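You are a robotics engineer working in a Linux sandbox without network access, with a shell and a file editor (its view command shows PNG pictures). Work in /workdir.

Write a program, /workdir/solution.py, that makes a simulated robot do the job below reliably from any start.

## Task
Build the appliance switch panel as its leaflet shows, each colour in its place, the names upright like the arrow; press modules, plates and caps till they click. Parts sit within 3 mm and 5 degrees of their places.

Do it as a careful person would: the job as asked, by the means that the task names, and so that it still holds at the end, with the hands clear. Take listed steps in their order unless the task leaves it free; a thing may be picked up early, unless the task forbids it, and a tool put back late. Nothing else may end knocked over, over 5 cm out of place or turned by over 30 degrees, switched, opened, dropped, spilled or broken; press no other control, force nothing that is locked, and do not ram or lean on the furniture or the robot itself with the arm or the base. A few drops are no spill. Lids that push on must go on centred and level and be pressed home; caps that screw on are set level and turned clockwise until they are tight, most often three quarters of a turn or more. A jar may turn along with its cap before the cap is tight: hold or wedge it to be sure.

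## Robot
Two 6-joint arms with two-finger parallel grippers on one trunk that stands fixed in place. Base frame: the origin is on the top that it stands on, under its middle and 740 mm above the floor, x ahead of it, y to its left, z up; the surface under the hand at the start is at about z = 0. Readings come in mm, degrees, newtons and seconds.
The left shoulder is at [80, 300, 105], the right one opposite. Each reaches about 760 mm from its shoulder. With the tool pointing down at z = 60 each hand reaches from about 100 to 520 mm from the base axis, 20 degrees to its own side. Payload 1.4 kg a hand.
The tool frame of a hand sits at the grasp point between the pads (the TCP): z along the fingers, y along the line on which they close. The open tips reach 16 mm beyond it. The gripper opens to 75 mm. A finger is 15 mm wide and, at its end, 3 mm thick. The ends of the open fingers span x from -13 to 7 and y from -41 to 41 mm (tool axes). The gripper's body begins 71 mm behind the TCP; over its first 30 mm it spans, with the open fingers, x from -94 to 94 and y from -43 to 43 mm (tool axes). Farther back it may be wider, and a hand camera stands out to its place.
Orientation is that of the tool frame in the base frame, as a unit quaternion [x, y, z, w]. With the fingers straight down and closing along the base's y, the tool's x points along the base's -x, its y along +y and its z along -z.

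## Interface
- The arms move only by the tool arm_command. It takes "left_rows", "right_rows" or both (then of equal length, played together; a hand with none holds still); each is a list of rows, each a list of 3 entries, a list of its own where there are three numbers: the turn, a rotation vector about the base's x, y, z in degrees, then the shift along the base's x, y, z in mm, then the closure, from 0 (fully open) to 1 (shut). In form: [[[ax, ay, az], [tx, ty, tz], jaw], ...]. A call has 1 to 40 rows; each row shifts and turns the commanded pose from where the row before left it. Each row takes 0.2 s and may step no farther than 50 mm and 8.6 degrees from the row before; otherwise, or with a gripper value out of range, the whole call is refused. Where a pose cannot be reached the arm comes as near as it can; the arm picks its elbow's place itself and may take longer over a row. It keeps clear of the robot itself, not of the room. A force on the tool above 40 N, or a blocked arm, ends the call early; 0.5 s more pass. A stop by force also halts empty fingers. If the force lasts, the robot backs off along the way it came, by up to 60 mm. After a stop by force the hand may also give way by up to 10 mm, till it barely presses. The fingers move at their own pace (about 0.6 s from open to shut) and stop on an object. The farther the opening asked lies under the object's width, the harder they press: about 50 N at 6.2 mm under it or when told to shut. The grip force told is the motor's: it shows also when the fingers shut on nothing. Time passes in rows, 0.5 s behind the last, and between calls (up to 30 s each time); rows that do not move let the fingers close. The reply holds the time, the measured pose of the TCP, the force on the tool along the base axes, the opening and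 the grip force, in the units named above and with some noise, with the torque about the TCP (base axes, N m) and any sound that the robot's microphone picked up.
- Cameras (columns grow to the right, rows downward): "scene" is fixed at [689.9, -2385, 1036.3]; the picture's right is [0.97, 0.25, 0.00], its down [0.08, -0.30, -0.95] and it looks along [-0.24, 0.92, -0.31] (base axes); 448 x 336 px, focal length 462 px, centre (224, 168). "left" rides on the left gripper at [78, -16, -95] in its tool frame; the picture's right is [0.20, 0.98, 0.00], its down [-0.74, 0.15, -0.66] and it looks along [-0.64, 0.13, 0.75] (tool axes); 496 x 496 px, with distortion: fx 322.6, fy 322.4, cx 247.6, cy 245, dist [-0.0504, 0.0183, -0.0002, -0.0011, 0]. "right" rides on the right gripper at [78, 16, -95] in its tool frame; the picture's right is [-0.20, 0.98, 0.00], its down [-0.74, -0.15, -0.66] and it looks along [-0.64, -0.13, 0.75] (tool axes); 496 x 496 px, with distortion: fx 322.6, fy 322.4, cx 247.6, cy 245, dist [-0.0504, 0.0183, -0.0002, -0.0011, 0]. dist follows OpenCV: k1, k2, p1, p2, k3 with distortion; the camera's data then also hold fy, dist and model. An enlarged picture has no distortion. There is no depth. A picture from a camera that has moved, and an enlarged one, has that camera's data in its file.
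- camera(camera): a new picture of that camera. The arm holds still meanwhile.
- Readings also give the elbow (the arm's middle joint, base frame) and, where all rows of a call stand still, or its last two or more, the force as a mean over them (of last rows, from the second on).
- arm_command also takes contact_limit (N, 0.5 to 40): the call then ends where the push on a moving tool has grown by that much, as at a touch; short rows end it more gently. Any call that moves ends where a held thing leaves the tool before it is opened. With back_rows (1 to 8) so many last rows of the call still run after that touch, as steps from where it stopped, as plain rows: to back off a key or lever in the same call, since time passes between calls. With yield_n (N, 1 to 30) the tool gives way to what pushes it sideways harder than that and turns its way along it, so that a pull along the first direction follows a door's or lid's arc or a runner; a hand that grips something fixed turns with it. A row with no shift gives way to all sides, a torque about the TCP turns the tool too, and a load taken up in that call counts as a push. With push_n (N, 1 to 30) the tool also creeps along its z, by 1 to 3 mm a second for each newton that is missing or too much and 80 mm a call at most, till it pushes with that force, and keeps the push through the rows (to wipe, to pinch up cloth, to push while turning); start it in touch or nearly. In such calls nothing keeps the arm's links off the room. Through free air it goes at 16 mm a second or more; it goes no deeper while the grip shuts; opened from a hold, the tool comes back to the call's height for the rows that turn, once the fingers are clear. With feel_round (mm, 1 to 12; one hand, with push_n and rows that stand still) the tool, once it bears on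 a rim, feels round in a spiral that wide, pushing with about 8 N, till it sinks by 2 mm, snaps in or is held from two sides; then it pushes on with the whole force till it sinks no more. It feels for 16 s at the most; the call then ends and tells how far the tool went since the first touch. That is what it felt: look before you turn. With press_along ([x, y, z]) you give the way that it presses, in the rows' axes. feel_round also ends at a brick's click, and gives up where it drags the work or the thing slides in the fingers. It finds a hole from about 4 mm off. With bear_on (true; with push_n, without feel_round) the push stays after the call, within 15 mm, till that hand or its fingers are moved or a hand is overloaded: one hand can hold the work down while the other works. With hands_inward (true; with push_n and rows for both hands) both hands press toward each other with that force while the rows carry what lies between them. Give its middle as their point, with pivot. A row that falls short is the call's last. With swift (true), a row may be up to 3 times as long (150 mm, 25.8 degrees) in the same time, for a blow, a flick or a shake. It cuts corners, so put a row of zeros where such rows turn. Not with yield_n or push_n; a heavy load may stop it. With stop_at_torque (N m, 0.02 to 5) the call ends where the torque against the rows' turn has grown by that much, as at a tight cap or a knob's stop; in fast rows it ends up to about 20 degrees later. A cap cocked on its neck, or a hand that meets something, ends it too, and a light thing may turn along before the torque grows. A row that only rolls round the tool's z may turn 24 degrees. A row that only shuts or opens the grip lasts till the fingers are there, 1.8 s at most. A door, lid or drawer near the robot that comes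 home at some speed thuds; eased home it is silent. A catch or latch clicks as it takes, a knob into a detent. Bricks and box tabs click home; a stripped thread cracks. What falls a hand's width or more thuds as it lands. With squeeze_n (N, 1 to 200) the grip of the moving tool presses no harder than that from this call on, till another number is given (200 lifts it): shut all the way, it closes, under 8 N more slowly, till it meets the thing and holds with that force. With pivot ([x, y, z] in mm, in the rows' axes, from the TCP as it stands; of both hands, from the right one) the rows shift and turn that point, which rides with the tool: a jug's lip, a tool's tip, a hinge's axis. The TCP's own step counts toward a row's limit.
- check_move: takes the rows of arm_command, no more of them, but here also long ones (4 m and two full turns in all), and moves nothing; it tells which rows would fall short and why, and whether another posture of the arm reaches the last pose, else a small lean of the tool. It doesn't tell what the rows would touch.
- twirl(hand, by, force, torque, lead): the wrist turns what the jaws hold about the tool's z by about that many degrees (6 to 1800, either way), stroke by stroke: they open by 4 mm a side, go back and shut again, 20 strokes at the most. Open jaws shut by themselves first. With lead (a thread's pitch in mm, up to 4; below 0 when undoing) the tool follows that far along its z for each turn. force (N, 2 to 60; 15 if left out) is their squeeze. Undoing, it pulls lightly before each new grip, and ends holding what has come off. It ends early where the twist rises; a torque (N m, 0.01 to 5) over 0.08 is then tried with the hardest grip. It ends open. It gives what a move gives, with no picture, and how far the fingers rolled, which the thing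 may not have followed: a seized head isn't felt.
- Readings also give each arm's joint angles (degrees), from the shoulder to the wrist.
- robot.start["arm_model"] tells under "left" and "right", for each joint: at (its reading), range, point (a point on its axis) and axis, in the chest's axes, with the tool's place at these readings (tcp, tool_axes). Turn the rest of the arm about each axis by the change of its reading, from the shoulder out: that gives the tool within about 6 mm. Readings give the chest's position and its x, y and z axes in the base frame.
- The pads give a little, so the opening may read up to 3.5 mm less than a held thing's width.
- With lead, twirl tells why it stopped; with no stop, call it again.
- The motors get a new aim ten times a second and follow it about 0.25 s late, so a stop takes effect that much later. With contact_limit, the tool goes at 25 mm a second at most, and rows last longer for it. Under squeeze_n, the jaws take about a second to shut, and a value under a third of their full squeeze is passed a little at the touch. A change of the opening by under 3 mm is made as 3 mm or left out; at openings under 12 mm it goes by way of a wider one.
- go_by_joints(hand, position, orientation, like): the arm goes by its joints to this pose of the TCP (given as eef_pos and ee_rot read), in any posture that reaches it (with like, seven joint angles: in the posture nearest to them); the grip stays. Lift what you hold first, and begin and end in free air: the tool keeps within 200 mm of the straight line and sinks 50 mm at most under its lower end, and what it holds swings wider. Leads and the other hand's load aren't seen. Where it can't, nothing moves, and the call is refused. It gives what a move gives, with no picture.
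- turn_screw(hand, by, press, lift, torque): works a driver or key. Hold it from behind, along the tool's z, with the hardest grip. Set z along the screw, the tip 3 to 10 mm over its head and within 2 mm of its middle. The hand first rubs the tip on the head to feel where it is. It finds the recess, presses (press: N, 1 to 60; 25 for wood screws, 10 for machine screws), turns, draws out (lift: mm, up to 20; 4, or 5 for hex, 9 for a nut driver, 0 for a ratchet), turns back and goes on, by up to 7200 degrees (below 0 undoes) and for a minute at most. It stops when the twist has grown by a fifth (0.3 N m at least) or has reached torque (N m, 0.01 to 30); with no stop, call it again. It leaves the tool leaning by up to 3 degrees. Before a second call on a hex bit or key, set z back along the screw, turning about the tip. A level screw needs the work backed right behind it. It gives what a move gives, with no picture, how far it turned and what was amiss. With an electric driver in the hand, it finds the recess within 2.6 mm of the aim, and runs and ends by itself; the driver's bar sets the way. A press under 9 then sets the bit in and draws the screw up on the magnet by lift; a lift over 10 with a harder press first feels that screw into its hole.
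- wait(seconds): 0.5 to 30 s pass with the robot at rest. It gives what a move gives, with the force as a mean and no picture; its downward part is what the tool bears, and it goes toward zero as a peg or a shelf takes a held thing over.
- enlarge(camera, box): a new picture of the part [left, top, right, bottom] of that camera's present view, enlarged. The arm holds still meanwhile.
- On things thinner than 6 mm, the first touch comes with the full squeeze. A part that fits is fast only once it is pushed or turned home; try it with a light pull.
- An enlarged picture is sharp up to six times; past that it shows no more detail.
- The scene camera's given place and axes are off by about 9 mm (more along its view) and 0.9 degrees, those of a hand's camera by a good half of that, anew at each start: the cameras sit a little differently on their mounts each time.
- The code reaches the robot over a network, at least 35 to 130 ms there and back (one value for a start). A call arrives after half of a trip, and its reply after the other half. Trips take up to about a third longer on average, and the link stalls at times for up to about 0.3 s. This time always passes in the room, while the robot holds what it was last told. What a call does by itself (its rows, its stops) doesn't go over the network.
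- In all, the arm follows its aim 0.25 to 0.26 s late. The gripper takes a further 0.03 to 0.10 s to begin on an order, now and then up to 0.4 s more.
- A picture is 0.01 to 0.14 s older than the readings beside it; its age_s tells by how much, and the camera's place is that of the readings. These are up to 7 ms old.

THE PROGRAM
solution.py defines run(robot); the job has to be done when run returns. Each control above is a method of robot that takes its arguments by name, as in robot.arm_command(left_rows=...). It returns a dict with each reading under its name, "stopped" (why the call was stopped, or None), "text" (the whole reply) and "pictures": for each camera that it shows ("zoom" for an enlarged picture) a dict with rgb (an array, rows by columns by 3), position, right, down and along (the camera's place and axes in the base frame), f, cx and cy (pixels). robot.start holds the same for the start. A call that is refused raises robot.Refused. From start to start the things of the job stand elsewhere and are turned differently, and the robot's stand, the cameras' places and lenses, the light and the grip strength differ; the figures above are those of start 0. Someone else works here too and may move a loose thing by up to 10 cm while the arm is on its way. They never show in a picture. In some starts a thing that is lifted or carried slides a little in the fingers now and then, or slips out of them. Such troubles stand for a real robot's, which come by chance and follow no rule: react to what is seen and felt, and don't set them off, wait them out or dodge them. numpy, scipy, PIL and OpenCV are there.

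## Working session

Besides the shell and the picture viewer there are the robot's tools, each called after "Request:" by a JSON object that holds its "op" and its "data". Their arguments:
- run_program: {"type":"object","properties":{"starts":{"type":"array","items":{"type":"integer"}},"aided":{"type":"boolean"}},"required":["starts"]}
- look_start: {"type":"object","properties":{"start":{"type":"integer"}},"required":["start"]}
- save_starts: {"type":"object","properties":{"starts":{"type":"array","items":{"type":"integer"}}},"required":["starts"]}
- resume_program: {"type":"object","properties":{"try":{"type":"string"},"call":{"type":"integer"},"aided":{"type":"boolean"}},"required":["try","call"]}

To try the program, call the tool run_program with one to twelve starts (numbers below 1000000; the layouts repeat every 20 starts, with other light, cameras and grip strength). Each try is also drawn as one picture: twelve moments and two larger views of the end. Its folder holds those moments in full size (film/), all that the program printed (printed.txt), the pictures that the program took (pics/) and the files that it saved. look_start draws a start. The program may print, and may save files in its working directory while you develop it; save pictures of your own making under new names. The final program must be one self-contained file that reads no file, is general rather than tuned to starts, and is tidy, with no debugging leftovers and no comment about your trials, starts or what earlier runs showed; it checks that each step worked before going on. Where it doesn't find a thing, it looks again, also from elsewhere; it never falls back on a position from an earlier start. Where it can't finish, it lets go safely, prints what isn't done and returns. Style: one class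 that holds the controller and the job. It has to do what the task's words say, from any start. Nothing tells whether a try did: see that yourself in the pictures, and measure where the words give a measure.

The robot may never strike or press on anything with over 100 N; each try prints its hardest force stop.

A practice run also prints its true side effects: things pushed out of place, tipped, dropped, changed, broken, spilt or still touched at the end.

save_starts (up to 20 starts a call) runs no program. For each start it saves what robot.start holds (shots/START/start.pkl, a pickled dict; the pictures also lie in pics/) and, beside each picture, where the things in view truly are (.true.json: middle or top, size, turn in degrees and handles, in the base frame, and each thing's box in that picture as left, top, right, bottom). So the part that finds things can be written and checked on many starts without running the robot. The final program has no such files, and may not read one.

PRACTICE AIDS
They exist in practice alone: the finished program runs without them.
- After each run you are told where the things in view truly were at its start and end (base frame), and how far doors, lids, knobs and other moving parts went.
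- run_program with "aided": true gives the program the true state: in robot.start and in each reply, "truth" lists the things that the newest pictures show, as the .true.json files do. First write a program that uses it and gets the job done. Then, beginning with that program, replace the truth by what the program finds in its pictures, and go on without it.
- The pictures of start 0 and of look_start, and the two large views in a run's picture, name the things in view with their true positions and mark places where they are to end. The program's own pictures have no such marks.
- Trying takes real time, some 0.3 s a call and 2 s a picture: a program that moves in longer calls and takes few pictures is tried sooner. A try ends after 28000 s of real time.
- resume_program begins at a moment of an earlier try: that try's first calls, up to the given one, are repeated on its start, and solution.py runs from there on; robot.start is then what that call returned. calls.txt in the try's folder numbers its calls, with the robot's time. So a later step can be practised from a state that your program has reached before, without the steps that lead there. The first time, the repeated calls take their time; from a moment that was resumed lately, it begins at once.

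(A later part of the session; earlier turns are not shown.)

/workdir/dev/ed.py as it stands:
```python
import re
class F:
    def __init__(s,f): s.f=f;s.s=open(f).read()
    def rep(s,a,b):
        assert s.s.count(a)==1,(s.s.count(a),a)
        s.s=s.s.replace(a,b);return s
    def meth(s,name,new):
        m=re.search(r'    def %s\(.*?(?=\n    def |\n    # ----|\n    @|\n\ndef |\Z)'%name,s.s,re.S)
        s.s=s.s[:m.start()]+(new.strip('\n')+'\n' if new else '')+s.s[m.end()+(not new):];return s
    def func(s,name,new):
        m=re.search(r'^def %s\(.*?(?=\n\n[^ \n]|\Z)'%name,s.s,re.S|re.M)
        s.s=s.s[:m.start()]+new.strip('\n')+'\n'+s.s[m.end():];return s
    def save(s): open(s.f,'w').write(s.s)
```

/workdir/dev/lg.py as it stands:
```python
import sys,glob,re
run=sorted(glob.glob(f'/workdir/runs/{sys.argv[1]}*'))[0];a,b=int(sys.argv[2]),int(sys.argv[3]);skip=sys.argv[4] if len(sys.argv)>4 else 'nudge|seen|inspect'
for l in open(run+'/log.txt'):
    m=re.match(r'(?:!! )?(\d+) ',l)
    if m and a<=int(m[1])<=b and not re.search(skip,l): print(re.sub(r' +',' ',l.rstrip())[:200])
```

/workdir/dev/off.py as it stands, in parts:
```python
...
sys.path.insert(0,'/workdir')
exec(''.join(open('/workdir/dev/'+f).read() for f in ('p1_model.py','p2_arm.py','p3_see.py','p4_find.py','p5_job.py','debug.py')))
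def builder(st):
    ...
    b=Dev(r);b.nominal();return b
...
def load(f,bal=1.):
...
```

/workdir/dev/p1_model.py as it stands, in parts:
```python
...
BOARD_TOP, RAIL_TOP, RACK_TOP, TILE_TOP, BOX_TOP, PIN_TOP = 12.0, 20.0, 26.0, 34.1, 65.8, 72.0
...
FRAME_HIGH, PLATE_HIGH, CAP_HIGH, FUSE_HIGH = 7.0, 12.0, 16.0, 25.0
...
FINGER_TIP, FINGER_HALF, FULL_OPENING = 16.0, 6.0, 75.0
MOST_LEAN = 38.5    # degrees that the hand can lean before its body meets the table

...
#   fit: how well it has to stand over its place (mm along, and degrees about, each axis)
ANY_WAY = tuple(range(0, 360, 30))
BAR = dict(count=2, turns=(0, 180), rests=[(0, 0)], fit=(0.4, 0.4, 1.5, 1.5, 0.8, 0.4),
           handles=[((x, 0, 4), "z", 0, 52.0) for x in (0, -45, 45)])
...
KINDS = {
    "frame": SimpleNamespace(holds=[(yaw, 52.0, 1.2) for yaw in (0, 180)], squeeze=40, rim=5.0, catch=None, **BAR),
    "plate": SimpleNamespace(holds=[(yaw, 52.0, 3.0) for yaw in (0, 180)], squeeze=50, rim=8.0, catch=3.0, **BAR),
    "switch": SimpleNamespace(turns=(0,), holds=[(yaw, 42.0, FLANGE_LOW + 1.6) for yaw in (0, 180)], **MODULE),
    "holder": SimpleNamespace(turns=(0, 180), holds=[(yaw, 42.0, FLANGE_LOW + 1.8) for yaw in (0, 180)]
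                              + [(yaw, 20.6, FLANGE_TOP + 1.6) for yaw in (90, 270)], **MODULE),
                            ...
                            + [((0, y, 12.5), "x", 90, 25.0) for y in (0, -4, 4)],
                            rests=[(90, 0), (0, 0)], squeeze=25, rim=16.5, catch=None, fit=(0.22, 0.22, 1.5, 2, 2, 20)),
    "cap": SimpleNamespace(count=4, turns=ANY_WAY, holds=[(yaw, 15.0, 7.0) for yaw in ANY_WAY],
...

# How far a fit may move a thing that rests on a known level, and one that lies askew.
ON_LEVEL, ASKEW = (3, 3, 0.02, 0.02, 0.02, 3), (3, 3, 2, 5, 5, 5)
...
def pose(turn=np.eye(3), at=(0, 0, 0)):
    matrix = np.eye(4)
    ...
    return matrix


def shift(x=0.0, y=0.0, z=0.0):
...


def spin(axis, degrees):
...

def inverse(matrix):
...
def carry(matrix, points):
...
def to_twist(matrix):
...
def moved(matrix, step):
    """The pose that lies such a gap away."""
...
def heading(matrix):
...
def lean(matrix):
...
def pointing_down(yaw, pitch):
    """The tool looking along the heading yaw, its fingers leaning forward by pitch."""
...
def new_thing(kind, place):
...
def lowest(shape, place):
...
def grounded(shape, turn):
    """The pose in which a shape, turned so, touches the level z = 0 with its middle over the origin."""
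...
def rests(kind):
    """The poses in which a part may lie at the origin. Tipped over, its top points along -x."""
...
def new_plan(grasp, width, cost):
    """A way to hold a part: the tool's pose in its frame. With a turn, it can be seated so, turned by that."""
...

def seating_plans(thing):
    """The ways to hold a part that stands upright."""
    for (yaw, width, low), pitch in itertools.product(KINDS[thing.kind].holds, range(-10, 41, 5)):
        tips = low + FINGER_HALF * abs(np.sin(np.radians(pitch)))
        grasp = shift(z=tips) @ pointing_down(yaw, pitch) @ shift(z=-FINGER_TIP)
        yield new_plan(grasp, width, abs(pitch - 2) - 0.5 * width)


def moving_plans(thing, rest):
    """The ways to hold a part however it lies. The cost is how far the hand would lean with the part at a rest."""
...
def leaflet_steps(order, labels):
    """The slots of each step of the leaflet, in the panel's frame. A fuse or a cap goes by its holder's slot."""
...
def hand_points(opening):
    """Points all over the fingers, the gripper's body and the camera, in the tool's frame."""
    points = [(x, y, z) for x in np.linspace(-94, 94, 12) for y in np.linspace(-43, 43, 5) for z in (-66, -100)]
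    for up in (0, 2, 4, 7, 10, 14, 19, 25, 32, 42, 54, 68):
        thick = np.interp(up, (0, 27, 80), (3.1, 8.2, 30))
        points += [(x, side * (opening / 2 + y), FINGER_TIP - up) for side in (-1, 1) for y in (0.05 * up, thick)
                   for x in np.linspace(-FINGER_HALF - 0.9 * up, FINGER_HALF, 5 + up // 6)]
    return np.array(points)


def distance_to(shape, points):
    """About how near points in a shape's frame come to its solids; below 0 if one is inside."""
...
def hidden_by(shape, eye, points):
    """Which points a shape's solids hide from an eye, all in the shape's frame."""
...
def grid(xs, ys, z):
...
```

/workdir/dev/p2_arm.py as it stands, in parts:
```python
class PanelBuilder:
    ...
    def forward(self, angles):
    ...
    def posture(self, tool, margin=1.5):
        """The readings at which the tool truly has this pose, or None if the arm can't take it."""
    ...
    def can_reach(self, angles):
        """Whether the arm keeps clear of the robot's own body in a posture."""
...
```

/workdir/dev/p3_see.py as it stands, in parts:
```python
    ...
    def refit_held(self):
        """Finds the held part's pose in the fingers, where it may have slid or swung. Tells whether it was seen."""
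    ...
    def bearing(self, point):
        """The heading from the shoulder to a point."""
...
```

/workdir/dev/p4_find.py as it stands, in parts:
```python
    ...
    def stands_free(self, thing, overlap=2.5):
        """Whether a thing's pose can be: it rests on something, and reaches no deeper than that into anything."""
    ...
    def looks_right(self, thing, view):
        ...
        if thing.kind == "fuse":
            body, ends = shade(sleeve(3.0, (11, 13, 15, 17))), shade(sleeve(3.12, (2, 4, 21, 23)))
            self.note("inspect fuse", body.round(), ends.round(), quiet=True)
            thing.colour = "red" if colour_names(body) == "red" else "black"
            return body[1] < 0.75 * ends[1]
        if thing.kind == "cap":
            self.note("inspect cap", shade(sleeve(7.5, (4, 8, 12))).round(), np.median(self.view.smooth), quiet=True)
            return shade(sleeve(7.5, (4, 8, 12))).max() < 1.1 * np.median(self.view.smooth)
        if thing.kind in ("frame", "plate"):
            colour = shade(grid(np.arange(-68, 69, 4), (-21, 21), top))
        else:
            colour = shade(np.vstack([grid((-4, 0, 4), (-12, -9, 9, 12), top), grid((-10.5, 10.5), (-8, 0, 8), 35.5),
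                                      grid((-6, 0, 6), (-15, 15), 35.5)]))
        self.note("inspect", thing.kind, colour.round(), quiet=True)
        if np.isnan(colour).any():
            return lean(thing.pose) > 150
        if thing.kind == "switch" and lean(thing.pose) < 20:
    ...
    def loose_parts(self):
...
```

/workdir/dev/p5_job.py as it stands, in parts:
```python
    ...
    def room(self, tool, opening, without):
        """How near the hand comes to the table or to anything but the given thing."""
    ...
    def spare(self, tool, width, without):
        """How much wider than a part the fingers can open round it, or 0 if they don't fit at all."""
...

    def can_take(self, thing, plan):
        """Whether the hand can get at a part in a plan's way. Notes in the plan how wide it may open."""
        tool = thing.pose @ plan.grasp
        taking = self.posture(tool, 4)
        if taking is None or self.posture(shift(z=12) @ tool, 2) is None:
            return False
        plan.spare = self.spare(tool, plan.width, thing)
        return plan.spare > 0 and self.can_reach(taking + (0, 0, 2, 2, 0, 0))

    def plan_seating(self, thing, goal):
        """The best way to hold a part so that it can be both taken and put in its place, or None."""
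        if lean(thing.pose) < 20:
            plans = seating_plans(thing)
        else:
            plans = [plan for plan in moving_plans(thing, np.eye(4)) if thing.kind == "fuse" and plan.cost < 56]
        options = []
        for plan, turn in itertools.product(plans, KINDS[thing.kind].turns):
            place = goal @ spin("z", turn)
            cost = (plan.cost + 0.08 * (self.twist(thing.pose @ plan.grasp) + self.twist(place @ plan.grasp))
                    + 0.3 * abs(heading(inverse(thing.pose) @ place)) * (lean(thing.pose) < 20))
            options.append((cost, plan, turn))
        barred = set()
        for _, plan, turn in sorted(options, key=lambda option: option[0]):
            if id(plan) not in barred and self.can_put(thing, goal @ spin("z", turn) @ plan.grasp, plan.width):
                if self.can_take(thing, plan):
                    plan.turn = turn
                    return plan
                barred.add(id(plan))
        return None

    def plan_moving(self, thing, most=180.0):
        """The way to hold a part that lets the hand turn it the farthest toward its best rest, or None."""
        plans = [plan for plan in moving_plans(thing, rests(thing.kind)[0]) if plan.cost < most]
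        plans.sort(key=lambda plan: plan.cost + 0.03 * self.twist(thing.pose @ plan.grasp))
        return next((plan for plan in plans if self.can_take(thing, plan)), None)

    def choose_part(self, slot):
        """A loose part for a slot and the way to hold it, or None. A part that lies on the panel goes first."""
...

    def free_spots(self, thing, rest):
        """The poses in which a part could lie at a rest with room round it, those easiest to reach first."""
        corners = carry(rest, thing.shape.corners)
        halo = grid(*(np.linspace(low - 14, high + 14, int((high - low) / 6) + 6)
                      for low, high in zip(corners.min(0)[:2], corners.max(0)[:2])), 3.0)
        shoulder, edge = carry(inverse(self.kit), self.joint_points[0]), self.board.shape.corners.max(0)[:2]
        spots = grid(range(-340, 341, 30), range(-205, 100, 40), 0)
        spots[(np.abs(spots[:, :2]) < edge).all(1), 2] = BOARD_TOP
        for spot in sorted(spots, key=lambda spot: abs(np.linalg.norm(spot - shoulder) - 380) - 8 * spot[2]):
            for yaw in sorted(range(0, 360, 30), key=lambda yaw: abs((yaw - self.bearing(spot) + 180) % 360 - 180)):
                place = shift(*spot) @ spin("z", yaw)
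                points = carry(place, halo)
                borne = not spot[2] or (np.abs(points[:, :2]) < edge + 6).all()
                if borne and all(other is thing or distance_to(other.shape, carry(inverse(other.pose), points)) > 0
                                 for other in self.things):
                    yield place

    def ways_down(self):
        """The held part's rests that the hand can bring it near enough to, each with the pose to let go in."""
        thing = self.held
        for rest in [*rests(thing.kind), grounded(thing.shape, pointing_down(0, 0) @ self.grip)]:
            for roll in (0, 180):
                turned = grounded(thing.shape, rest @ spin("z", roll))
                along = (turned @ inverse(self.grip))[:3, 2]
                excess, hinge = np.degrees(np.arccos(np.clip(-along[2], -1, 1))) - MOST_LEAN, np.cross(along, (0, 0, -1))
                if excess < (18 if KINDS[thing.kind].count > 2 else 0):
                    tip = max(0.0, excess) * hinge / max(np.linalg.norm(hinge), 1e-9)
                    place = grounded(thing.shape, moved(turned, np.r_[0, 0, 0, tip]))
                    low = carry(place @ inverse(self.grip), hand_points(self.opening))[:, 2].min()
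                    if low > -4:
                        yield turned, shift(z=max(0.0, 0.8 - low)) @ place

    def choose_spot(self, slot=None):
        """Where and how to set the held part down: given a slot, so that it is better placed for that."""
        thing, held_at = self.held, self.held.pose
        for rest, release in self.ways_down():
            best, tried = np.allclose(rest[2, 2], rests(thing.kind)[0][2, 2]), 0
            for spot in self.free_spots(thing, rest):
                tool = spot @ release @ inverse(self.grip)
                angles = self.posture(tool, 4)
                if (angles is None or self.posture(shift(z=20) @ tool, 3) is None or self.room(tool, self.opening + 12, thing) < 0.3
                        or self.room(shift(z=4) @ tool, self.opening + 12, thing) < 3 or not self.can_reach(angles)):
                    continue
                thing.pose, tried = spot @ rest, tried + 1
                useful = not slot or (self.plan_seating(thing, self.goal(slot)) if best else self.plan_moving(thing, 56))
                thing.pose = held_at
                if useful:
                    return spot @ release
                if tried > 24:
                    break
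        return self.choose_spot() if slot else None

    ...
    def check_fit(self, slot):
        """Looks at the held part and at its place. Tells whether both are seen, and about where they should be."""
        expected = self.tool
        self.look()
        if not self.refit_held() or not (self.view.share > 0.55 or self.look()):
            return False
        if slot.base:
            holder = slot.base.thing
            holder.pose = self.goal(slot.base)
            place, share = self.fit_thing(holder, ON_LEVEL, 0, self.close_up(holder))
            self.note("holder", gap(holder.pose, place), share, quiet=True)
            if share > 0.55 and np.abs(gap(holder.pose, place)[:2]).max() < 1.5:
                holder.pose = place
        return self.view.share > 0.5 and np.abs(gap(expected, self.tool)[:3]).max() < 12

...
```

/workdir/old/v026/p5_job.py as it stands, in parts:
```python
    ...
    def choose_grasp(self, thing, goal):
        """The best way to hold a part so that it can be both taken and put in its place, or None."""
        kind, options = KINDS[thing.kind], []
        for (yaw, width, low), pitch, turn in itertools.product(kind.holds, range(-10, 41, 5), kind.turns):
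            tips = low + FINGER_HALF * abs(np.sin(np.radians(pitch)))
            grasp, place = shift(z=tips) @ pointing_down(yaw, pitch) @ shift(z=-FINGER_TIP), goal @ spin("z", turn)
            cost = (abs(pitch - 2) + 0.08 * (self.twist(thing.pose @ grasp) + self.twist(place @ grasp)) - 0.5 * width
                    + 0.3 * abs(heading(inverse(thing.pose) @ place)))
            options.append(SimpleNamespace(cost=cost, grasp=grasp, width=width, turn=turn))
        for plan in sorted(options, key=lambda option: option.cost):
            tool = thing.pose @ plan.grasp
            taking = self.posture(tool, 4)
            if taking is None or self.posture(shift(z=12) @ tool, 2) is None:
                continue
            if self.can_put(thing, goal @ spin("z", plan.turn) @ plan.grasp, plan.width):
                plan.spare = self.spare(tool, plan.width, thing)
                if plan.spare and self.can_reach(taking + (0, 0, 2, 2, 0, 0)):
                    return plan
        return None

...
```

```bash
cd /workdir/dev; python3 lg.py 029_start302 323 400 'nudge|seen|inspect|rival|push' | cut -c1-150 | head -40; echo; python3 lg.py 029_start303 170 680 'nudge|seen|inspect|rival|push|review|refit|out of reach|held' | cut -c1-150 | head -50; ls ../runs/029_start302/o03* | xargs -n1 basename | tr '\n' ' '
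```

```text
323 found cap None [169. 52. 19. 82. -60. 82.] 0.83 False
324 part cap 4 [169. 52. 19. 82. -60. 82.] [-174. 37. -30. -22. -17. -105.] 15.0 16 None
328 refit cap [ 1.04 0.6 -0. 0. 0. -0.99] 0.84
331 refit cap [ 0.03 -0.34 -0. 0. 0. 0.06] 0.82
333 align True 1 [ 0.39 0.51 0.28 0.72 0.11 -0.19] 0.72
336 refit cap [ 0.01 0.08 -0. 0. 0. -0. ] 0.84
340 align True 2 [ 0.07 0.29 -0.07 0.24 0.58 -0.29] 0.72
343 closed 13.6 49.4 [-0.07 -0.83 -0.07 -1.36 -0.39 -0.74] 0.74
347 held [-0.17 0.64 0.03 0.86 0.24 0.23] 0.79 0.74 13.6
353 SET DOWN cap [196. -38. 19.] 120.0 90.0 24.16
364 AGAIN cap 4 [array([198., -42., 19.])]
371 panel [ 0.09 0.05 0. 0. -0. 0.01] 0.86
375 review cap [163. -22.] 0.75
375 review switch [160. -85.] 0.69
375 review switch [220. -85.] 0.53
375 review plate [285. 4.] 0.83
375 review switch [280. -85.] 0.52
375 review switch [340. -85.] 0.62
389 review cap [163. -22.] 0.83
389 review switch [160. -85.] 0.74
389 review cap [163. 64.] 0.81
389 review switch [220. -85.] 0.66
389 review switch [280. -85.] 0.64
389 review cap [163. 108.] 0.77
389 review plate [285. 91.] 0.73
390 found cap None [196. -41. 19. 48. 80. -48.] 0.73 False
391 part cap 4 [196. -41. 19. 48. 80. -48.] [-205. -56. -29. -39. -23. -113.] 15.0 16 None
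395 refit cap [ 0.66 0.05 -0. -0. -0. 1.41] 0.74
398 refit cap [-0. -0. -0. -0. -0. -0.] 0.0
398 align False
398 AGAIN cap 4 [array([197., -41., 19.])]

178 found fuse black [-78. -15. 34. -0. -0. -28.] 0.89 False
179 part black fuse 4 [-78. -15. 34. -0. -0. -28.] [ 78. -15. -68. 0. 0. -152.] 6.2 16 330
186 align False
186 AGAIN black fuse 4 [array([-78., -15., 34.])]
192 panel [ 0.06 0.3 0. 0. -0. 0.12] 0.84
200 found fuse black [-78. -15. 34. -0. 0. -28.] 0.89 False
201 part black fuse 4 [-78. -15. 34. -0. 0. -28.] [ 78. -15. -68. -0. 0. -152.] 6.2 16 330
208 align False
208 AGAIN black fuse 4 [array([-78., -15., 34.])]
215 panel [ 0.02 0.34 0. 0. -0. 0.12] 0.83
254 found fuse black [-79. -15. 34. 0. -0. -41.] 0.9 True
255 part black fuse 4 [-79. -15. 34. 0. -0. -41.] [ 79. -15. -68. 1. -0. -169.] 6.2 4 300
262 align False
262 AGAIN black fuse 4 [array([-78., -15., 34.])]
269 panel [ 0.03 0.24 0. 0. -0. 0.13] 0.83
301 found fuse black [-79. -16. 34. 0. -0. -40.] 0.89 False
302 part black fuse 4 [-79. -16. 34. 0. -0. -40.] [ 79. -16. -68. 0. -0. -140.] 6.2 16 330
311 align True 1 [ 0.51 0.05 0.71 0.55 -0.22 0.03] 0.73
318 align True 2 [ 0.21 0.25 -0.72 0.37 -0.07 0.01] 0.72
321 closed 5.1 23.3 [-0. -0. 0. -0. -0. -0.] 0.0
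322 AGAIN black fuse 4 [array([-79., -15., 34.])]
329 panel [ 0.02 0.44 0. 0. -0. 0.14] 0.83
335 found fuse black [-76. -12. 34. -0. -0. -28.] 0.88 False
336 part black fuse 4 [-76. -12. 34. -0. -0. -28.] [ 85. -7. -68. 10. -39. 27.] 6.2 16 330
343 align True 0 [ 0.34 -0.88 -1.67 -0.25 0.43 -0.08] 0.72
350 align True 2 [-0.57 0.37 0.79 0.81 -0.02 0.15] 0.67
353 closed 5.1 25.2 [-0.37 -1.41 0. -0.59 0.46 0. ] 0.63
360 holder [-0.14 0.33 -0. -0. -0. 0.38] 0.58
364 holder [ 0.26 0.33 -0. -0. 0. 0.59] 0.54
369 align True 2 [ 0.74 -0. 1.58 -0.41 -0.15 2.33] 0.65
376 align True 3 [ 0.02 0.22 -0.71 -0.32 0.04 2.47] 0.66
381 sunk fuse off [ 3.69 -2.51 15.64 -0.72 -0.89 -2.43] fit [ 3.33 -2.72 15.73 -1.1 -0.57 -2.44] 0.63 F None 5.1
381 STALLED black fuse 4 (0, 0) 15.64
386 holder [ 0.31 -0.29 0. -0. -0. -0.12] 0.61
391 align True 2 [-1.01 -0.62 -0.43 -0.21 -0.1 0.27] 0.65
398 align True 3 [-0.08 0.1 -0.02 0.59 -0.75 -0.78] 0.66
403 sunk fuse off [ 5.55 -3.63 16.08 -2.24 -0.92 0.81] fit [ 5.4 -4.28 17.09 -2.4 -0.61 0.81] 0.44 F None 5.1
403 STALLED black fuse 4 (0, 0) 16.08
408 holder [ 0.8 -1.13 0. 0. 0. -0.26] 0.71
415 align True 3 [-0.81 -0.29 -1.12 -0.03 -0.1 -3.95] 0.66
476 align False 30 [ 0.04 0.01 -0.49 4.07 -2.77 -7.32] 0.62
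485 SET DOWN fuse [-304. 86. 17.] -148.88 90.0 22.33
493 AGAIN black fuse 4 [array([-301., 81., 17.])]
499 panel [ 0.09 0.25 0. 0. -0. 0.12] 0.83
505 found fuse black [-302. 81. 15. 47. -81. 47.] 0.72 False
506 part black fuse 4 [-302. 81. 15. 47. -81. 47.] [315. 58. -29. -19. -33. -58.] 6.2 16 300
515 align True 1 [-0.63 1.15 2.05 0.51 0.22 -0.06] 0.7
566 align False 16 [-0.23 -0.13 -3.63 0.15 0.07 0.04] 0.71
566 AGAIN black fuse 4 [array([-302., 81., 15.])]
573 panel [ 0.05 0.32 0. 0. -0. 0.13] 0.83
o0303_closed.jpg o0319_search.jpg o0323_found.jpg o0343_closed.jpg o0356_setdown.jpg o0375_search.jpg o0389_search.jpg o0390_found.jpg 
```

```bash
cd /workdir/runs; python3 -c "
import cv2,glob,numpy as np,pickle
print(pickle.load(open('/workdir/shots/0/start.pkl','rb'))['arm_model']['right']['range'])
def pic(run,call):
    L=[l.split() for l in open(run+'/calls.txt') if l[0].isdigit()]
    k=sum(1 for l in L if int(l[0])<=call and l[3] in('camera','enlarge'))
    fs=[f for f in sorted(glob.glob(run+'/pics/*.png'),key=lambda f:int(f.split('/')[-1].split('_')[0])) if not f.split('/')[-1].startswith('000')]
    while 'zoom' in fs[k-1]: k-=1
    return cv2.imread(fs[k-1])[::-1,::-1]
ims=[pic('029_start302',398),pic('029_start303',186),pic('029_start303',321),pic('029_start303',376)]
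cv2.imwrite('/tmp/m.png',np.hstack(ims))"
```

```text
[[-148.0, 173.0], [-88.0, 118.0], [0.0, 0.0], [2.0, 175.0], [-88.0, 88.0], [2.0, 178.0], [-118.0, 118.0]]
```

View /tmp/m.png

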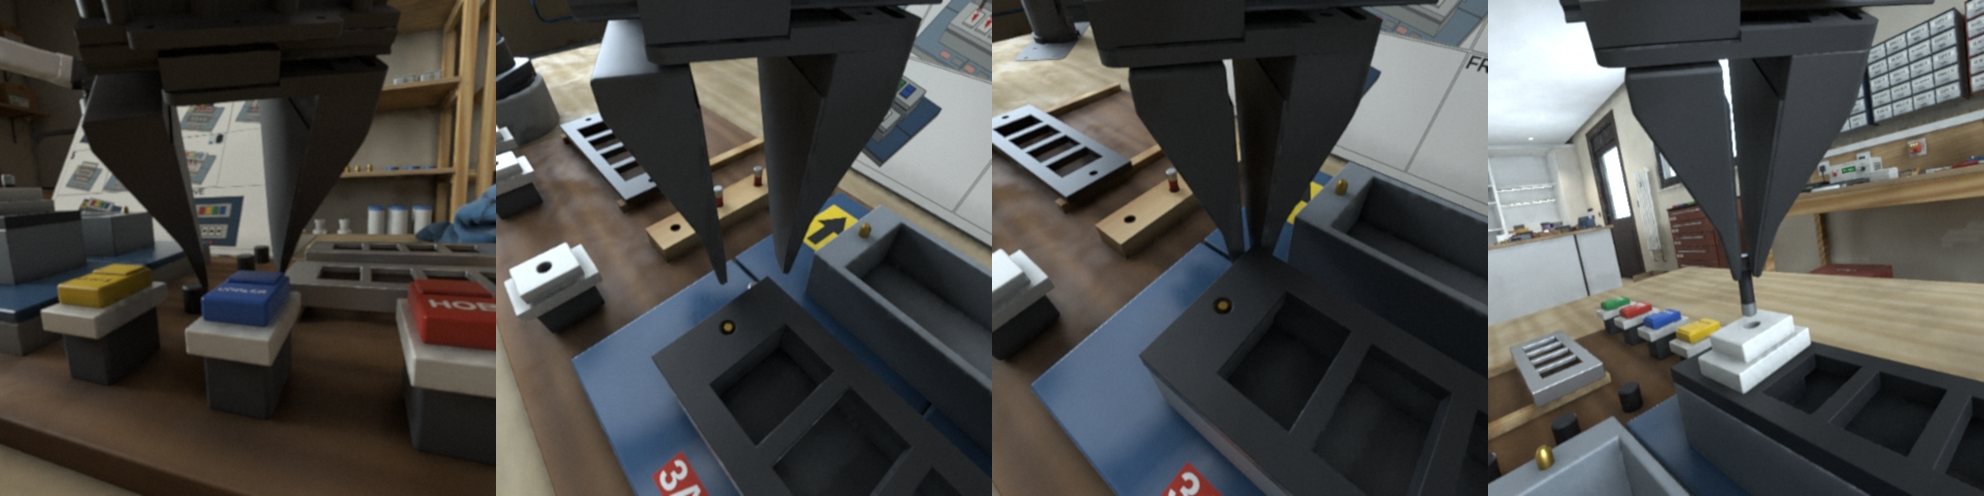

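```bash
cd /workdir/dev; python3 - <<'EOF'
from ed import F
f=F('p1_model.py')
f.rep('''                            rests=[(90, 0), (0, 0)], squeeze=25,''','''                            rests=[(0, 0), (90, 0)], squeeze=25,''')
f.rep('''MOST_LEAN = 38.5    # degrees that the hand can lean before its body meets the table''','''MOST_LEAN = 39.0    # degrees that the hand can lean, its fingertips on the table, before its body meets that''')
f.rep('''# How far a fit may move''','''OTHER_END = np.array([[-1, 0, 0, 0], [0, 1, 0, 0], [0, 0, -1, FUSE_HIGH], [0, 0, 0, 1]])     # a fuse, upside down

# How far a fit may move''')
f.func('seating_plans','''
def seating_plans(thing):
    """The ways to hold a part that stands upright. The steeper the hand, the better the camera sees the part's place."""
    steepest = 20 if thing.kind in ("fuse", "cap") else 40
    for (yaw, width, low), pitch in itertools.product(KINDS[thing.kind].holds, range(-10, steepest + 1, 5)):
        tips = low + FINGER_HALF * abs(np.sin(np.radians(pitch)))
        grasp = shift(z=tips) @ pointing_down(yaw, pitch) @ shift(z=-FINGER_TIP)
        yield new_plan(grasp, width, abs(pitch - 2) - 0.5 * width)
''')
f.func('moving_plans','''
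def moving_plans(thing):
    """The ways to hold a part however it lies. The cost is how far the hand would lean with the part upright."""
    handles, floor = KINDS[thing.kind].handles, lowest(thing.shape, thing.pose)
    ends = [np.eye(4), OTHER_END] if thing.kind == "fuse" and lean(thing.pose) > 45 else [np.eye(4)]
    for end, (point, axis, turn, width), angle, side in itertools.product(ends, handles, range(0, 360, 3), (0, 180)):
        tool = thing.pose @ end @ shift(*point) @ spin(axis, turn) @ spin("y", angle) @ spin("z", side)
        slant = 180 - lean(tool)
        if slant < MOST_LEAN + 0.5 and abs(tool[2, 1]) < 0.42 and (angle % 6 == 0 or slant > MOST_LEAN - 3):
            corners = carry(tool, grid((-FINGER_HALF, FINGER_HALF), (-width / 2, width / 2), 4))
            tool = shift(z=max(0.0, floor + 0.4 - corners[:, 2].min())) @ tool @ shift(z=4 - FINGER_TIP)
            grasp = inverse(thing.pose) @ tool
            off_centre = np.linalg.norm(np.subtract(point, handles[0][0]))
            yield new_plan(grasp, width, 180 - lean(end @ grasp) + 0.5 * off_centre)
''')
f.save()
f=F('p5_job.py')
f.meth('can_take','''
    def can_see(self, thing, tool):
        """Whether the upper half of a part lies open to the camera, with the tool at a pose."""
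        corners = carry(thing.pose, thing.shape.corners)
        points = np.vstack([(tool @ self.mount)[:3, 3], corners[corners[:, 2] >= np.median(corners[:, 2])]])
        views = [(other.shape, carry(inverse(other.pose), points)) for other in self.things if other is not thing]
        return np.any([hidden_by(shape, seen[0], seen[1:]) for shape, seen in views], axis=0).mean() < 0.35

    def can_take(self, thing, plan):
        """Whether the hand can get at a part in a plan's way. Notes in the plan how wide it may open."""
        tool = thing.pose @ plan.grasp
        taking = self.posture(tool, 4)
        if taking is None or self.posture(shift(z=12) @ tool, 2) is None or not self.can_see(thing, tool):
            return False
        plan.spare = self.spare(tool, plan.width, thing)
        return plan.spare > 0 and self.can_reach(taking + (0, 0, 2, 2, 0, 0))
''')
f.rep('''        if lean(thing.pose) < 20:
            plans = seating_plans(thing)
        else:
            plans = [plan for plan in moving_plans(thing, np.eye(4)) if thing.kind == "fuse" and plan.cost < 56]
        options = []
        for plan, turn in itertools.product(plans, KINDS[thing.kind].turns):''','''        options = []
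        for plan, turn in itertools.product(seating_plans(thing), KINDS[thing.kind].turns if lean(thing.pose) < 20 else ()):''')
f.rep('''0.3 * abs(heading(inverse(thing.pose) @ place)) * (lean(thing.pose) < 20))''','''0.3 * abs(heading(inverse(thing.pose) @ place)))''')
f.rep('''that lets the hand turn it the farthest toward its best rest, or None."""
        plans = [plan for plan in moving_plans(thing, rests(thing.kind)[0]) if plan.cost < most]''','''that lets the hand turn it the farthest upright, or None."""
        plans = [plan for plan in moving_plans(thing) if plan.cost < most]''')
f.meth('free_spots','''
    def free_spots(self, thing, rest):
        """The poses in which a part could lie at a rest with room round it, those easiest to reach first."""
        corners = carry(rest, thing.shape.corners)
        halo = grid(*(np.linspace(low - 14, high + 14, int((high - low) / 6) + 6)
                      for low, high in zip(corners.min(0)[:2], corners.max(0)[:2])), 3.0)
        shoulder, edge = carry(inverse(self.kit), self.joint_points[0]), self.board.shape.corners.max(0)[:2]
        spots = grid(range(-340, 341, 30), range(-205, 100, 40), 0)
        spots = spots[np.linalg.norm(carry(self.kit, spots)[:, :2], axis=1) > 260]
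        spots[(np.abs(spots[:, :2]) < edge).all(1), 2] = BOARD_TOP
        for spot in sorted(spots, key=lambda spot: abs(np.linalg.norm(spot - shoulder) - 360) - 8 * spot[2]):
            for yaw in sorted(range(0, 360, 20), key=lambda yaw: abs((yaw - self.bearing(spot) + 180) % 360 - 180)):
                place = shift(*spot) @ spin("z", yaw)
                points = carry(place, halo)
                borne = not spot[2] or (np.abs(points[:, :2]) < edge + 6).all()
                if borne and all(other is thing or distance_to(other.shape, carry(inverse(other.pose), points)) > 0
                                 for other in self.things):
                    yield place
''')
f.meth('ways_down','''
    def ways_down(self):
        """The held part's rests that the hand can bring it near enough to, each with the pose to let go in."""
        thing, hand = self.held, carry(inverse(self.grip), hand_points(self.opening))
        most = {"frame": 0, "plate": 0, "fuse": 7}.get(thing.kind, 18)      # degrees from which it rights itself
        for rest in [*rests(thing.kind), grounded(thing.shape, pointing_down(0, 0) @ self.grip)]:
            for roll in (0, 180) if lean(rest) % 180 else (0,):
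                turned = grounded(thing.shape, rest @ spin("z", roll))
                hinge = np.cross((turned @ inverse(self.grip))[:3, 2], (0, 0, -1))
                for tip in range(most + 1):
                    place = grounded(thing.shape, moved(turned, np.r_[0, 0, 0, tip * hinge / (np.linalg.norm(hinge) + 1e-9)]))
                    heights = carry(place, hand)[:, 2]
                    if heights[:120].min() > 3 and heights.min() > -4:
                        yield turned, shift(z=max(0.0, 0.8 - heights.min())) @ place
                        break
''')
f.rep('''            best, tried = np.allclose(rest[2, 2], rests(thing.kind)[0][2, 2]), 0
''','''            tried = 0
''')
f.rep('''if best else self.plan_moving(thing, 56))''','''if lean(rest) < 1 else self.plan_moving(thing, 54))''')
f.rep('''                if tried > 24:''','''                if tried > 60:''')
f.rep('''        self.refit_held()
        place = self.choose_spot(slot)''','''        self.refit_held()
        if thing.kind == "fuse" and lean(self.grip) < 90:
            self.grip = self.grip @ OTHER_END
        place = self.choose_spot(slot)''')
f.save()
EOF
cat > g10.py <<'EOF'
from off import *
import time
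rng=np.random.default_rng(int(sys.argv[2]) if len(sys.argv)>2 else 0)
kind=sys.argv[1]
def scene():
    b=builder(0);b.can_reach=lambda a:np.linalg.norm(b.forward(a)[:2,3])>200
    b.steps=leaflet_steps(['red','yellow','green','blue'],['red','black','red','black']);b.things.append(new_thing('leaflet',shift(-30,160)))
    for s in itertools.chain(*b.steps):
        t=next(t for t in b.loose_parts() if t.kind==s.kind and t.colour==s.colour)
        if s.kind==kind: return b,s,t
        t.pose=s.place;t.on_panel=True;s.thing=t
for k in range(int(sys.argv[3]) if len(sys.argv)>3 else 12):
    b,s,t=scene();home=t.pose[:2,3].copy();t0=time.time()
    for o in b.loose_parts():
        if o is not t and o.kind==kind: o.colour='x'
    b.things=[o for o in b.things if o is not t]
    while True:
        R=rests(kind);p=home+rng.normal(size=2)*40;t.pose=shift(*p,rng.choice([0,12,34.1]))@spin('z',rng.uniform(0,360))@R[rng.integers(1,len(R)) if len(R)>1 else 0]
        if b.stands_free(t,0.2): break
    b.things.insert(0,t);out=[str(carry(t.pose,t.shape.corners.mean(0)).round())+f' l{lean(t.pose):.0f}']
    for it in range(5):
        c=b.choose_part(s)
        if c is None: out.append('NOPLAN');break
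        plan=c[1]
        if plan.turn is not None: out.append('SEAT');break
        b.held,b.grip=t,inverse(plan.grasp);b.reply=dict(b.reply,right_gripper_width=plan.width-1)
        if kind=='fuse' and lean(b.grip)<90: b.grip=b.grip@OTHER_END
        place=b.choose_spot(s);b.held=None
        if place is None: out.append('NOSPOT');break
        out.append(f'c{plan.cost:.0f}>{place[:3,3].round()} l{lean(place):.0f} hand{180-lean(place@inverse(b.grip)):.0f}')
        opts=[grounded(t.shape,r@spin('z',q)) for r in rests(kind) for q in (0,180)]
        r=min(opts,key=lambda r:np.linalg.norm(r[2,:3]-place[2,:3]));d=place[:3,:3]@r[:3,:3].T
        m=carry(place,(t.shape.corners.min(0)+t.shape.corners.max(0))/2)
        t.pose=shift(m[0],m[1],12 if abs(m[1])<125 else 0)@spin('z',np.degrees(np.arctan2(d[1,0]-d[0,1],d[0,0]+d[1,1])))@r
    print(' | '.join(out),f'{time.time()-t0:.0f}s',flush=True)
EOF
(timeout 550 python3 g10.py fuse > /tmp/f.txt 2>&1 &) ; timeout 550 python3 g10.py cap; sleep 20; cat /tmp/f.txt
```

```text
[142.  -8.  20.] l180 | c141>[141. -93.  22.] l99 hand42 | c60>[140. -87.  14.] l17 hand43 | SEAT 30s
[200. -18.  20.] l180 | c141>[140. -85.  28.] l180 hand39 | c141>[170. -85.  28.] l180 hand39 | c141>[140. -85.  28.] l180 hand39 | c141>[170. -85.  28.] l180 hand39 | c141>[170. -85.  28.] l180 hand39 141s
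[113.  39.  42.] l180 | c141>[201. -93.  22.] l99 hand42 | c54>[140. -87.  13.] l11 hand43 | SEAT 3s
[235.  31.  20.] l180 | c150>[140. -85.  28.] l180 hand30 | c141>[140. -85.  28.] l180 hand39 | c141>[170. -85.  28.] l180 hand39 | c141>[140. -85.  28.] l180 hand39 | c141>[170. -85.  28.] l180 hand39 130s
[ 189. -110.   20.] l180 | c141>[170. -85.  28.] l180 hand39 | c141>[140. -85.  28.] l180 hand39 | c141>[170. -85.  28.] l180 hand39 | c141>[170. -85.  28.] l180 hand39 | c141>[170. -85.  28.] l180 hand39 165s
[-127.  -37.   15.] l90 | c72>[142. -73.  16.] l90 hand18 | c51>[140. -86.  12.] l4 hand47 | SEAT 2s
[-161.  -39.   15.] l90 | c51>[140. -86.  12.] l4 hand47 | SEAT 1s
[-105.  -59.   37.] l90 | c51>[139. -86.  12.] l4 hand47 | SEAT 1s
[-111.   22.   37.] l90 | c51>[140. -86.  12.] l4 hand47 | SEAT 1s
[-112.   16.   37.] l90 | c51>[140. -86.  12.] l4 hand47 | SEAT 1s
[-190.  -24.   15.] l90 | c51>[140. -86.  12.] l4 hand47 | SEAT 1s
[-102.  -26.   37.] l90 | c51>[140. -86.  12.] l4 hand47 | SEAT 1s
[-108.   20.   37.] l90 | c60>[142. -73.  16.] l90 hand30 | c51>[140. -86.  12.] l4 hand47 | SEAT 2s
[-112.  -10.   37.] l90 | c51>[139. -86.  12.] l4 hand47 | SEAT 1s
[-165.  -68.   15.] l90 | c51>[139. -86.  12.] l4 hand47 | SEAT 1s
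[-171.  -68.   15.] l90 | c51>[140. -86.  12.] l4 hand47 | SEAT 1s
[-184.  -87.   15.] l90 | c51>[140. -86.  12.] l4 hand47 | SEAT 1s
```

```bash
cd /workdir/dev; cat > g11.py <<'EOF'
exec(open('g10.py').read().split('for k in range(int')[0])
b,s,t=scene()
for o in b.loose_parts():
    if o is not t and o.kind==kind: o.colour='x'
t.pose=shift(140,-85,12)@rests('cap')[2]
_,plan=b.choose_part(s);print(to_twist(inverse(pointing_down(0,0))@t.pose@plan.grasp).round(),plan.width,plan.cost,plan.grasp.round(2))
b.held,b.grip=t,inverse(plan.grasp);b.reply=dict(b.reply,right_gripper_width=plan.width-1)
for rest,rel in b.ways_down():
    tool=rel@inverse(b.grip);print(lean(rest),lean(rel),rel[:3,3].round(1),180-lean(tool),tool[2,:3].round(2),b.room(shift(0,-200)@tool,b.opening+12,t))
EOF
python3 g11.py cap
```

```text
[-136.  -92.  -29.  -20.  -35.  -58.] 15.0 141.0 [[ 0.39  0.87 -0.31  3.78]
 [-0.67  0.5   0.55 -6.54]
 [ 0.63  0.    0.78 -0.61]
 [ 0.    0.    0.    1.  ]]
180.0 180.0 [ 0.   0.  16.4] 39.0 [-0.63  0.   -0.78] 0.8000000000000007
141.0 141.0 [ 5.  -0.  16.3] 0.0 [-0. -0. -1.] 5.572415520284036
```

```bash
cd /workdir/dev; python3 - <<'EOF'
from ed import F
f=F('p5_job.py')
f.meth('ways_down','''
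    def ways_down(self):
        """The held part's rests that the hand can bring it near enough to, each with the pose to let go in."""
        thing, grasp = self.held, inverse(self.grip)
        most = {"frame": 0, "plate": 0, "fuse": 7}.get(thing.kind, 18)      # degrees from which it rights itself
        body, hand = carry(grasp, BODY_POINTS), carry(grasp, hand_points(self.opening))
        for rest in [*rests(thing.kind), pointing_down(0, 0) @ self.grip]:
            rolls = [rest @ spin("z", roll) for roll in range(0, 360, 5 if thing.kind in ROUND else 180)]
            turned = min(rolls, key=lambda rolled: (rolled @ grasp)[2, 2] + 2 * abs((rolled @ grasp)[2, 1]))
            hinge = np.cross((turned @ grasp)[:3, 2], (0, 0, -1))
            for tip in range(most + 1):
                place = grounded(thing.shape, moved(turned, np.r_[0, 0, 0, tip * hinge / (np.linalg.norm(hinge) + 1e-9)]))
                low = carry(place, hand)[:, 2].min()
                if carry(place, body)[:, 2].min() > 3 and low > -4:
                    yield grounded(thing.shape, turned), shift(z=max(0.0, 0.8 - low)) @ place
                    break
''').save()
f=F('p1_model.py')
f.rep('''    points = [(x, y, z) for x in np.linspace(-94, 94, 12) for y in np.linspace(-43, 43, 5) for z in (-66, -100)]
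''','''    points = list(BODY_POINTS)
''')
f.rep('''MOST_LEAN =''','''BODY_POINTS = list(itertools.product(np.linspace(-94, 94, 12), np.linspace(-43, 43, 5), (-66, -100)))
MOST_LEAN =''')
f.rep('''ANY_WAY = tuple(range(0, 360, 30))
''','''ROUND, LONG = ("fuse", "cap"), ("frame", "plate")
ANY_WAY = tuple(range(0, 360, 30))
''').save()
import re
for n in ('p1_model.py','p3_see.py','p4_find.py','p5_job.py'):
    s=open(n).read();s=s.replace('in ("fuse", "cap")','in ROUND').replace('in ("frame", "plate")','in LONG');open(n,'w').write(s)
EOF
(timeout 550 python3 g10.py switch 1 16 > /tmp/f.txt 2>&1; timeout 300 python3 g10.py fuse 2 16 >> /tmp/f.txt 2>&1 ) & timeout 550 python3 g10.py cap 0 16; timeout 200 python3 g10.py holder 0 12; wait; cat /tmp/f.txt
```

```text
[142.  -8.  20.] l180 | c141>[141. -93.  22.] l99 hand42 | c60>[140. -87.  14.] l17 hand43 | SEAT 34s
[200. -18.  20.] l180 | c141>[141. -93.  22.] l99 hand42 | c141>[201. -93.  22.] l99 hand42 | c60>[140. -87.  14.] l17 hand43 | SEAT 34s
[113.  39.  42.] l180 | c141>[201. -93.  22.] l99 hand42 | c54>[140. -86.  13.] l11 hand43 | SEAT 3s
[235.  31.  20.] l180 | c150>[201. -92.  24.] l108 hand42 | c141>[141. -93.  22.] l99 hand42 | c66>[141. -77.  19.] l90 hand24 | c51>[140. -86.  13.] l8 hand43 | SEAT 32s
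[ 189. -110.   20.] l180 | c141>[141. -93.  22.] l99 hand42 | c66>[141. -77.  19.] l90 hand24 | c51>[140. -86.  13.] l8 hand43 | SEAT 33s
[236. -75.  20.] l180 | c141>[141. -93.  22.] l99 hand42 | c66>[141. -77.  19.] l90 hand24 | c51>[140. -86.  13.] l8 hand43 | SEAT 32s
[110. -78.  42.] l180 | c141>[141. -93.  22.] l99 hand42 | c66>[141. -77.  19.] l90 hand24 | c51>[140. -86.  13.] l8 hand43 | SEAT 34s
[157. -65.  19.] l90 | c84>[141. -77.  19.] l90 hand6 | c51>[140. -86.  13.] l8 hand43 | SEAT 1s
[191. -52.  20.] l180 | c141>[141. -93.  22.] l99 hand42 | c66>[141. -77.  19.] l90 hand24 | c51>[140. -86.  13.] l8 hand43 | SEAT 32s
[106. -12.  42.] l180 | c141>[141. -93.  22.] l99 hand42 | c60>[140. -87.  14.] l17 hand43 | SEAT 30s
[178.  -7.  20.] l180 | c141>[201. -93.  22.] l99 hand42 | c51>[140. -86.  13.] l8 hand43 | SEAT 3s
[163. -81.  19.] l90 | c66>[141. -77.  19.] l90 hand24 | c51>[140. -86.  13.] l8 hand43 | SEAT 1s
[ 116. -118.   20.] l180 | c141>[141. -93.  22.] l99 hand42 | c78>[141. -77.  19.] l90 hand12 | c51>[140. -86.  13.] l8 hand43 | SEAT 31s
[142. -31.  20.] l180 | c141>[141. -93.  22.] l99 hand42 | c78>[141. -77.  19.] l90 hand12 | c51>[140. -86.  13.] l8 hand43 | SEAT 32s
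[167. -81.  20.] l180 | c141>[201. -93.  22.] l99 hand42 | c51>[140. -86.  13.] l8 hand43 | SEAT 3s
[152.  44.  20.] l180 | c141>[201. -93.  22.] l99 hand42 | c54>[140. -86.  13.] l11 hand43 | SEAT 3s
[-181.  -66.   33.] l77 | c39>[170. -85.  12.] l0 hand39 | SEAT 0s
[ -87. -138.   26.] l180 | c141>[ 173. -104.   35.] l93 hand48 | c42>[170. -85.  12.] l0 hand42 | SEAT 1s
[-150.  -44.   26.] l180 | c141>[ 167. -224.   16.] l97 hand44 | c45>[170. -85.  12.] l0 hand45 | SEAT 2s
[-171. -126.   33.] l77 | c54>[170. -86.  13.] l4 hand50 | SEAT 0s
[-132. -115.   26.] l180 | c141>[ 173. -104.   28.] l97 hand44 | c54>[170. -86.  13.] l4 hand50 | SEAT 1s
[-126.  -38.   48.] l180 | c141>[ 173. -104.   35.] l93 hand48 | c42>[170. -85.  12.] l0 hand42 | SEAT 1s
[-157. -142.   14.] l180 | c141>[ 173. -104.   28.] l97 hand44 | c54>[170. -86.  13.] l4 hand50 | SEAT 1s
[-156.  -42.   33.] l77 | c60>[171. -88.  15.] l9 hand51 | SEAT 0s
[-145.  -70.   26.] l180 | c141>[ 173. -104.   35.] l93 hand48 | c42>[170. -85.  12.] l0 hand42 | SEAT 1s
[-157. -148.   25.] l84 | c45>[170. -85.  12.] l0 hand45 | SEAT 0s
[-181.  -94.   26.] l180 | c141>[ 167. -224.   16.] l97 hand44 | c45>[170. -85.  12.] l0 hand45 | SEAT 2s
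[-175.  -59.   25.] l84 | c72>[173. -66.  22.] l84 hand12 | c45>[170. -85.  12.] l0 hand45 | SEAT 0s
[216. -95.  33.] l77 | c39>[230. -85.  12.] l0 hand39 | SEAT 1s
[ 112. -165.   21.] l77 | c39>[200. -85.  12.] l0 hand39 | SEAT 0s
[205.  -3.  49.] l180 | c141>[ 197. -224.   16.] l97 hand44 | c54>[230. -86.  13.] l4 hand50 | SEAT 3s
[ 246. -101.   25.] l84 | NOPLAN 0s
[213. -98.  33.] l77 | c39>[230. -85.  12.] l0 hand39 | SEAT 1s
[ 203. -125.   33.] l77 | c39>[230. -85.  12.] l0 hand39 | SEAT 1s
[ 233. -136.   33.] l77 | c42>[230. -85.  12.] l0 hand42 | SEAT 1s
[200. -93.  33.] l77 | c66>[200. -90.  16.] l14 hand52 | SEAT 0s
[ 295. -124.   27.] l180 | NOPLAN 1s
[ 213. -116.   25.] l84 | c45>[230. -85.  12.] l0 hand45 | SEAT 1s
[ 236. -101.   27.] l180 | c141>[ 197. -224.   23.] l93 hand48 | c48>[230. -85.  12.] l0 hand48 | SEAT 3s
[ 227. -144.   33.] l77 | c39>[230. -85.  12.] l0 hand39 | SEAT 1s
[217. -80.  25.] l84 | c45>[230. -85.  12.] l0 hand45 | SEAT 1s
[218. -49.  27.] l180 | c141>[ 197. -224.   23.] l93 hand48 | c48>[ 170. -205.    0.] l0 hand48 | SEAT 3s
[209. -66.  27.] l180 | c144>[ 197. -224.   18.] l100 hand44 | c54>[230. -86.  13.] l4 hand50 | SEAT 3s
[230. -73.  33.] l77 | c84>[ 239. -101.   28.] l77 hand7 | c39>[230. -85.  12.] l0 hand39 | SEAT 1s
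[-93.  37.  37.] l90 | c51>[140. -86.  12.] l4 hand47 | SEAT 1s
[-70.   2.  37.] l90 | NOPLAN 4s
[-139.  -17.   15.] l90 | c108>[142. -73.  16.] l90 hand18 | c51>[140. -86.  12.] l4 hand47 | SEAT 4s
[-169.  -39.   15.] l90 | c51>[140. -86.  12.] l4 hand47 | SEAT 1s
[-108.  -36.   37.] l90 | c51>[139. -86.  12.] l4 hand47 | SEAT 1s
[-192.  -31.   15.] l90 | c66>[142. -73.  16.] l90 hand24 | c51>[140. -86.  12.] l4 hand47 | SEAT 2s
[-202.  -41.   15.] l90 | c60>[142. -73.  16.] l90 hand30 | c51>[140. -86.  12.] l4 hand47 | SEAT 2s
[-201.   60.   15.] l90 | c60>[142. -73.  16.] l90 hand30 | c51>[140. -86.  12.] l4 hand47 | SEAT 2s
[-142.  -90.   15.] l90 | c51>[140. -86.  12.] l4 hand47 | SEAT 1s
[-87.  -1.  37.] l90 | c51>[140. -86.  12.] l4 hand47 | SEAT 1s
[-128.  -43.   15.] l90 | c66>[142. -73.  16.] l90 hand24 | c51>[140. -86.  12.] l4 hand47 | SEAT 2s
[-234.  -88.   15.] l90 | c51>[140. -86.  12.] l4 hand47 | SEAT 1s
[-142.   29.   15.] l90 | c90>[138. -73.  16.] l90 hand0 | c51>[140. -86.  12.] l4 hand47 | SEAT 2s
[-216.  -72.   15.] l90 | c51>[140. -86.  12.] l4 hand47 | SEAT 1s
[-192.  -21.   15.] l90 | c78>[142. -73.  16.] l90 hand12 | c51>[140. -86.  12.] l4 hand47 | SEAT 2s
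[-135.   24.   15.] l90 | c78>[142. -73.  16.] l90 hand12 | c51>[140. -86.  12.] l4 hand47 | SEAT 2s
```

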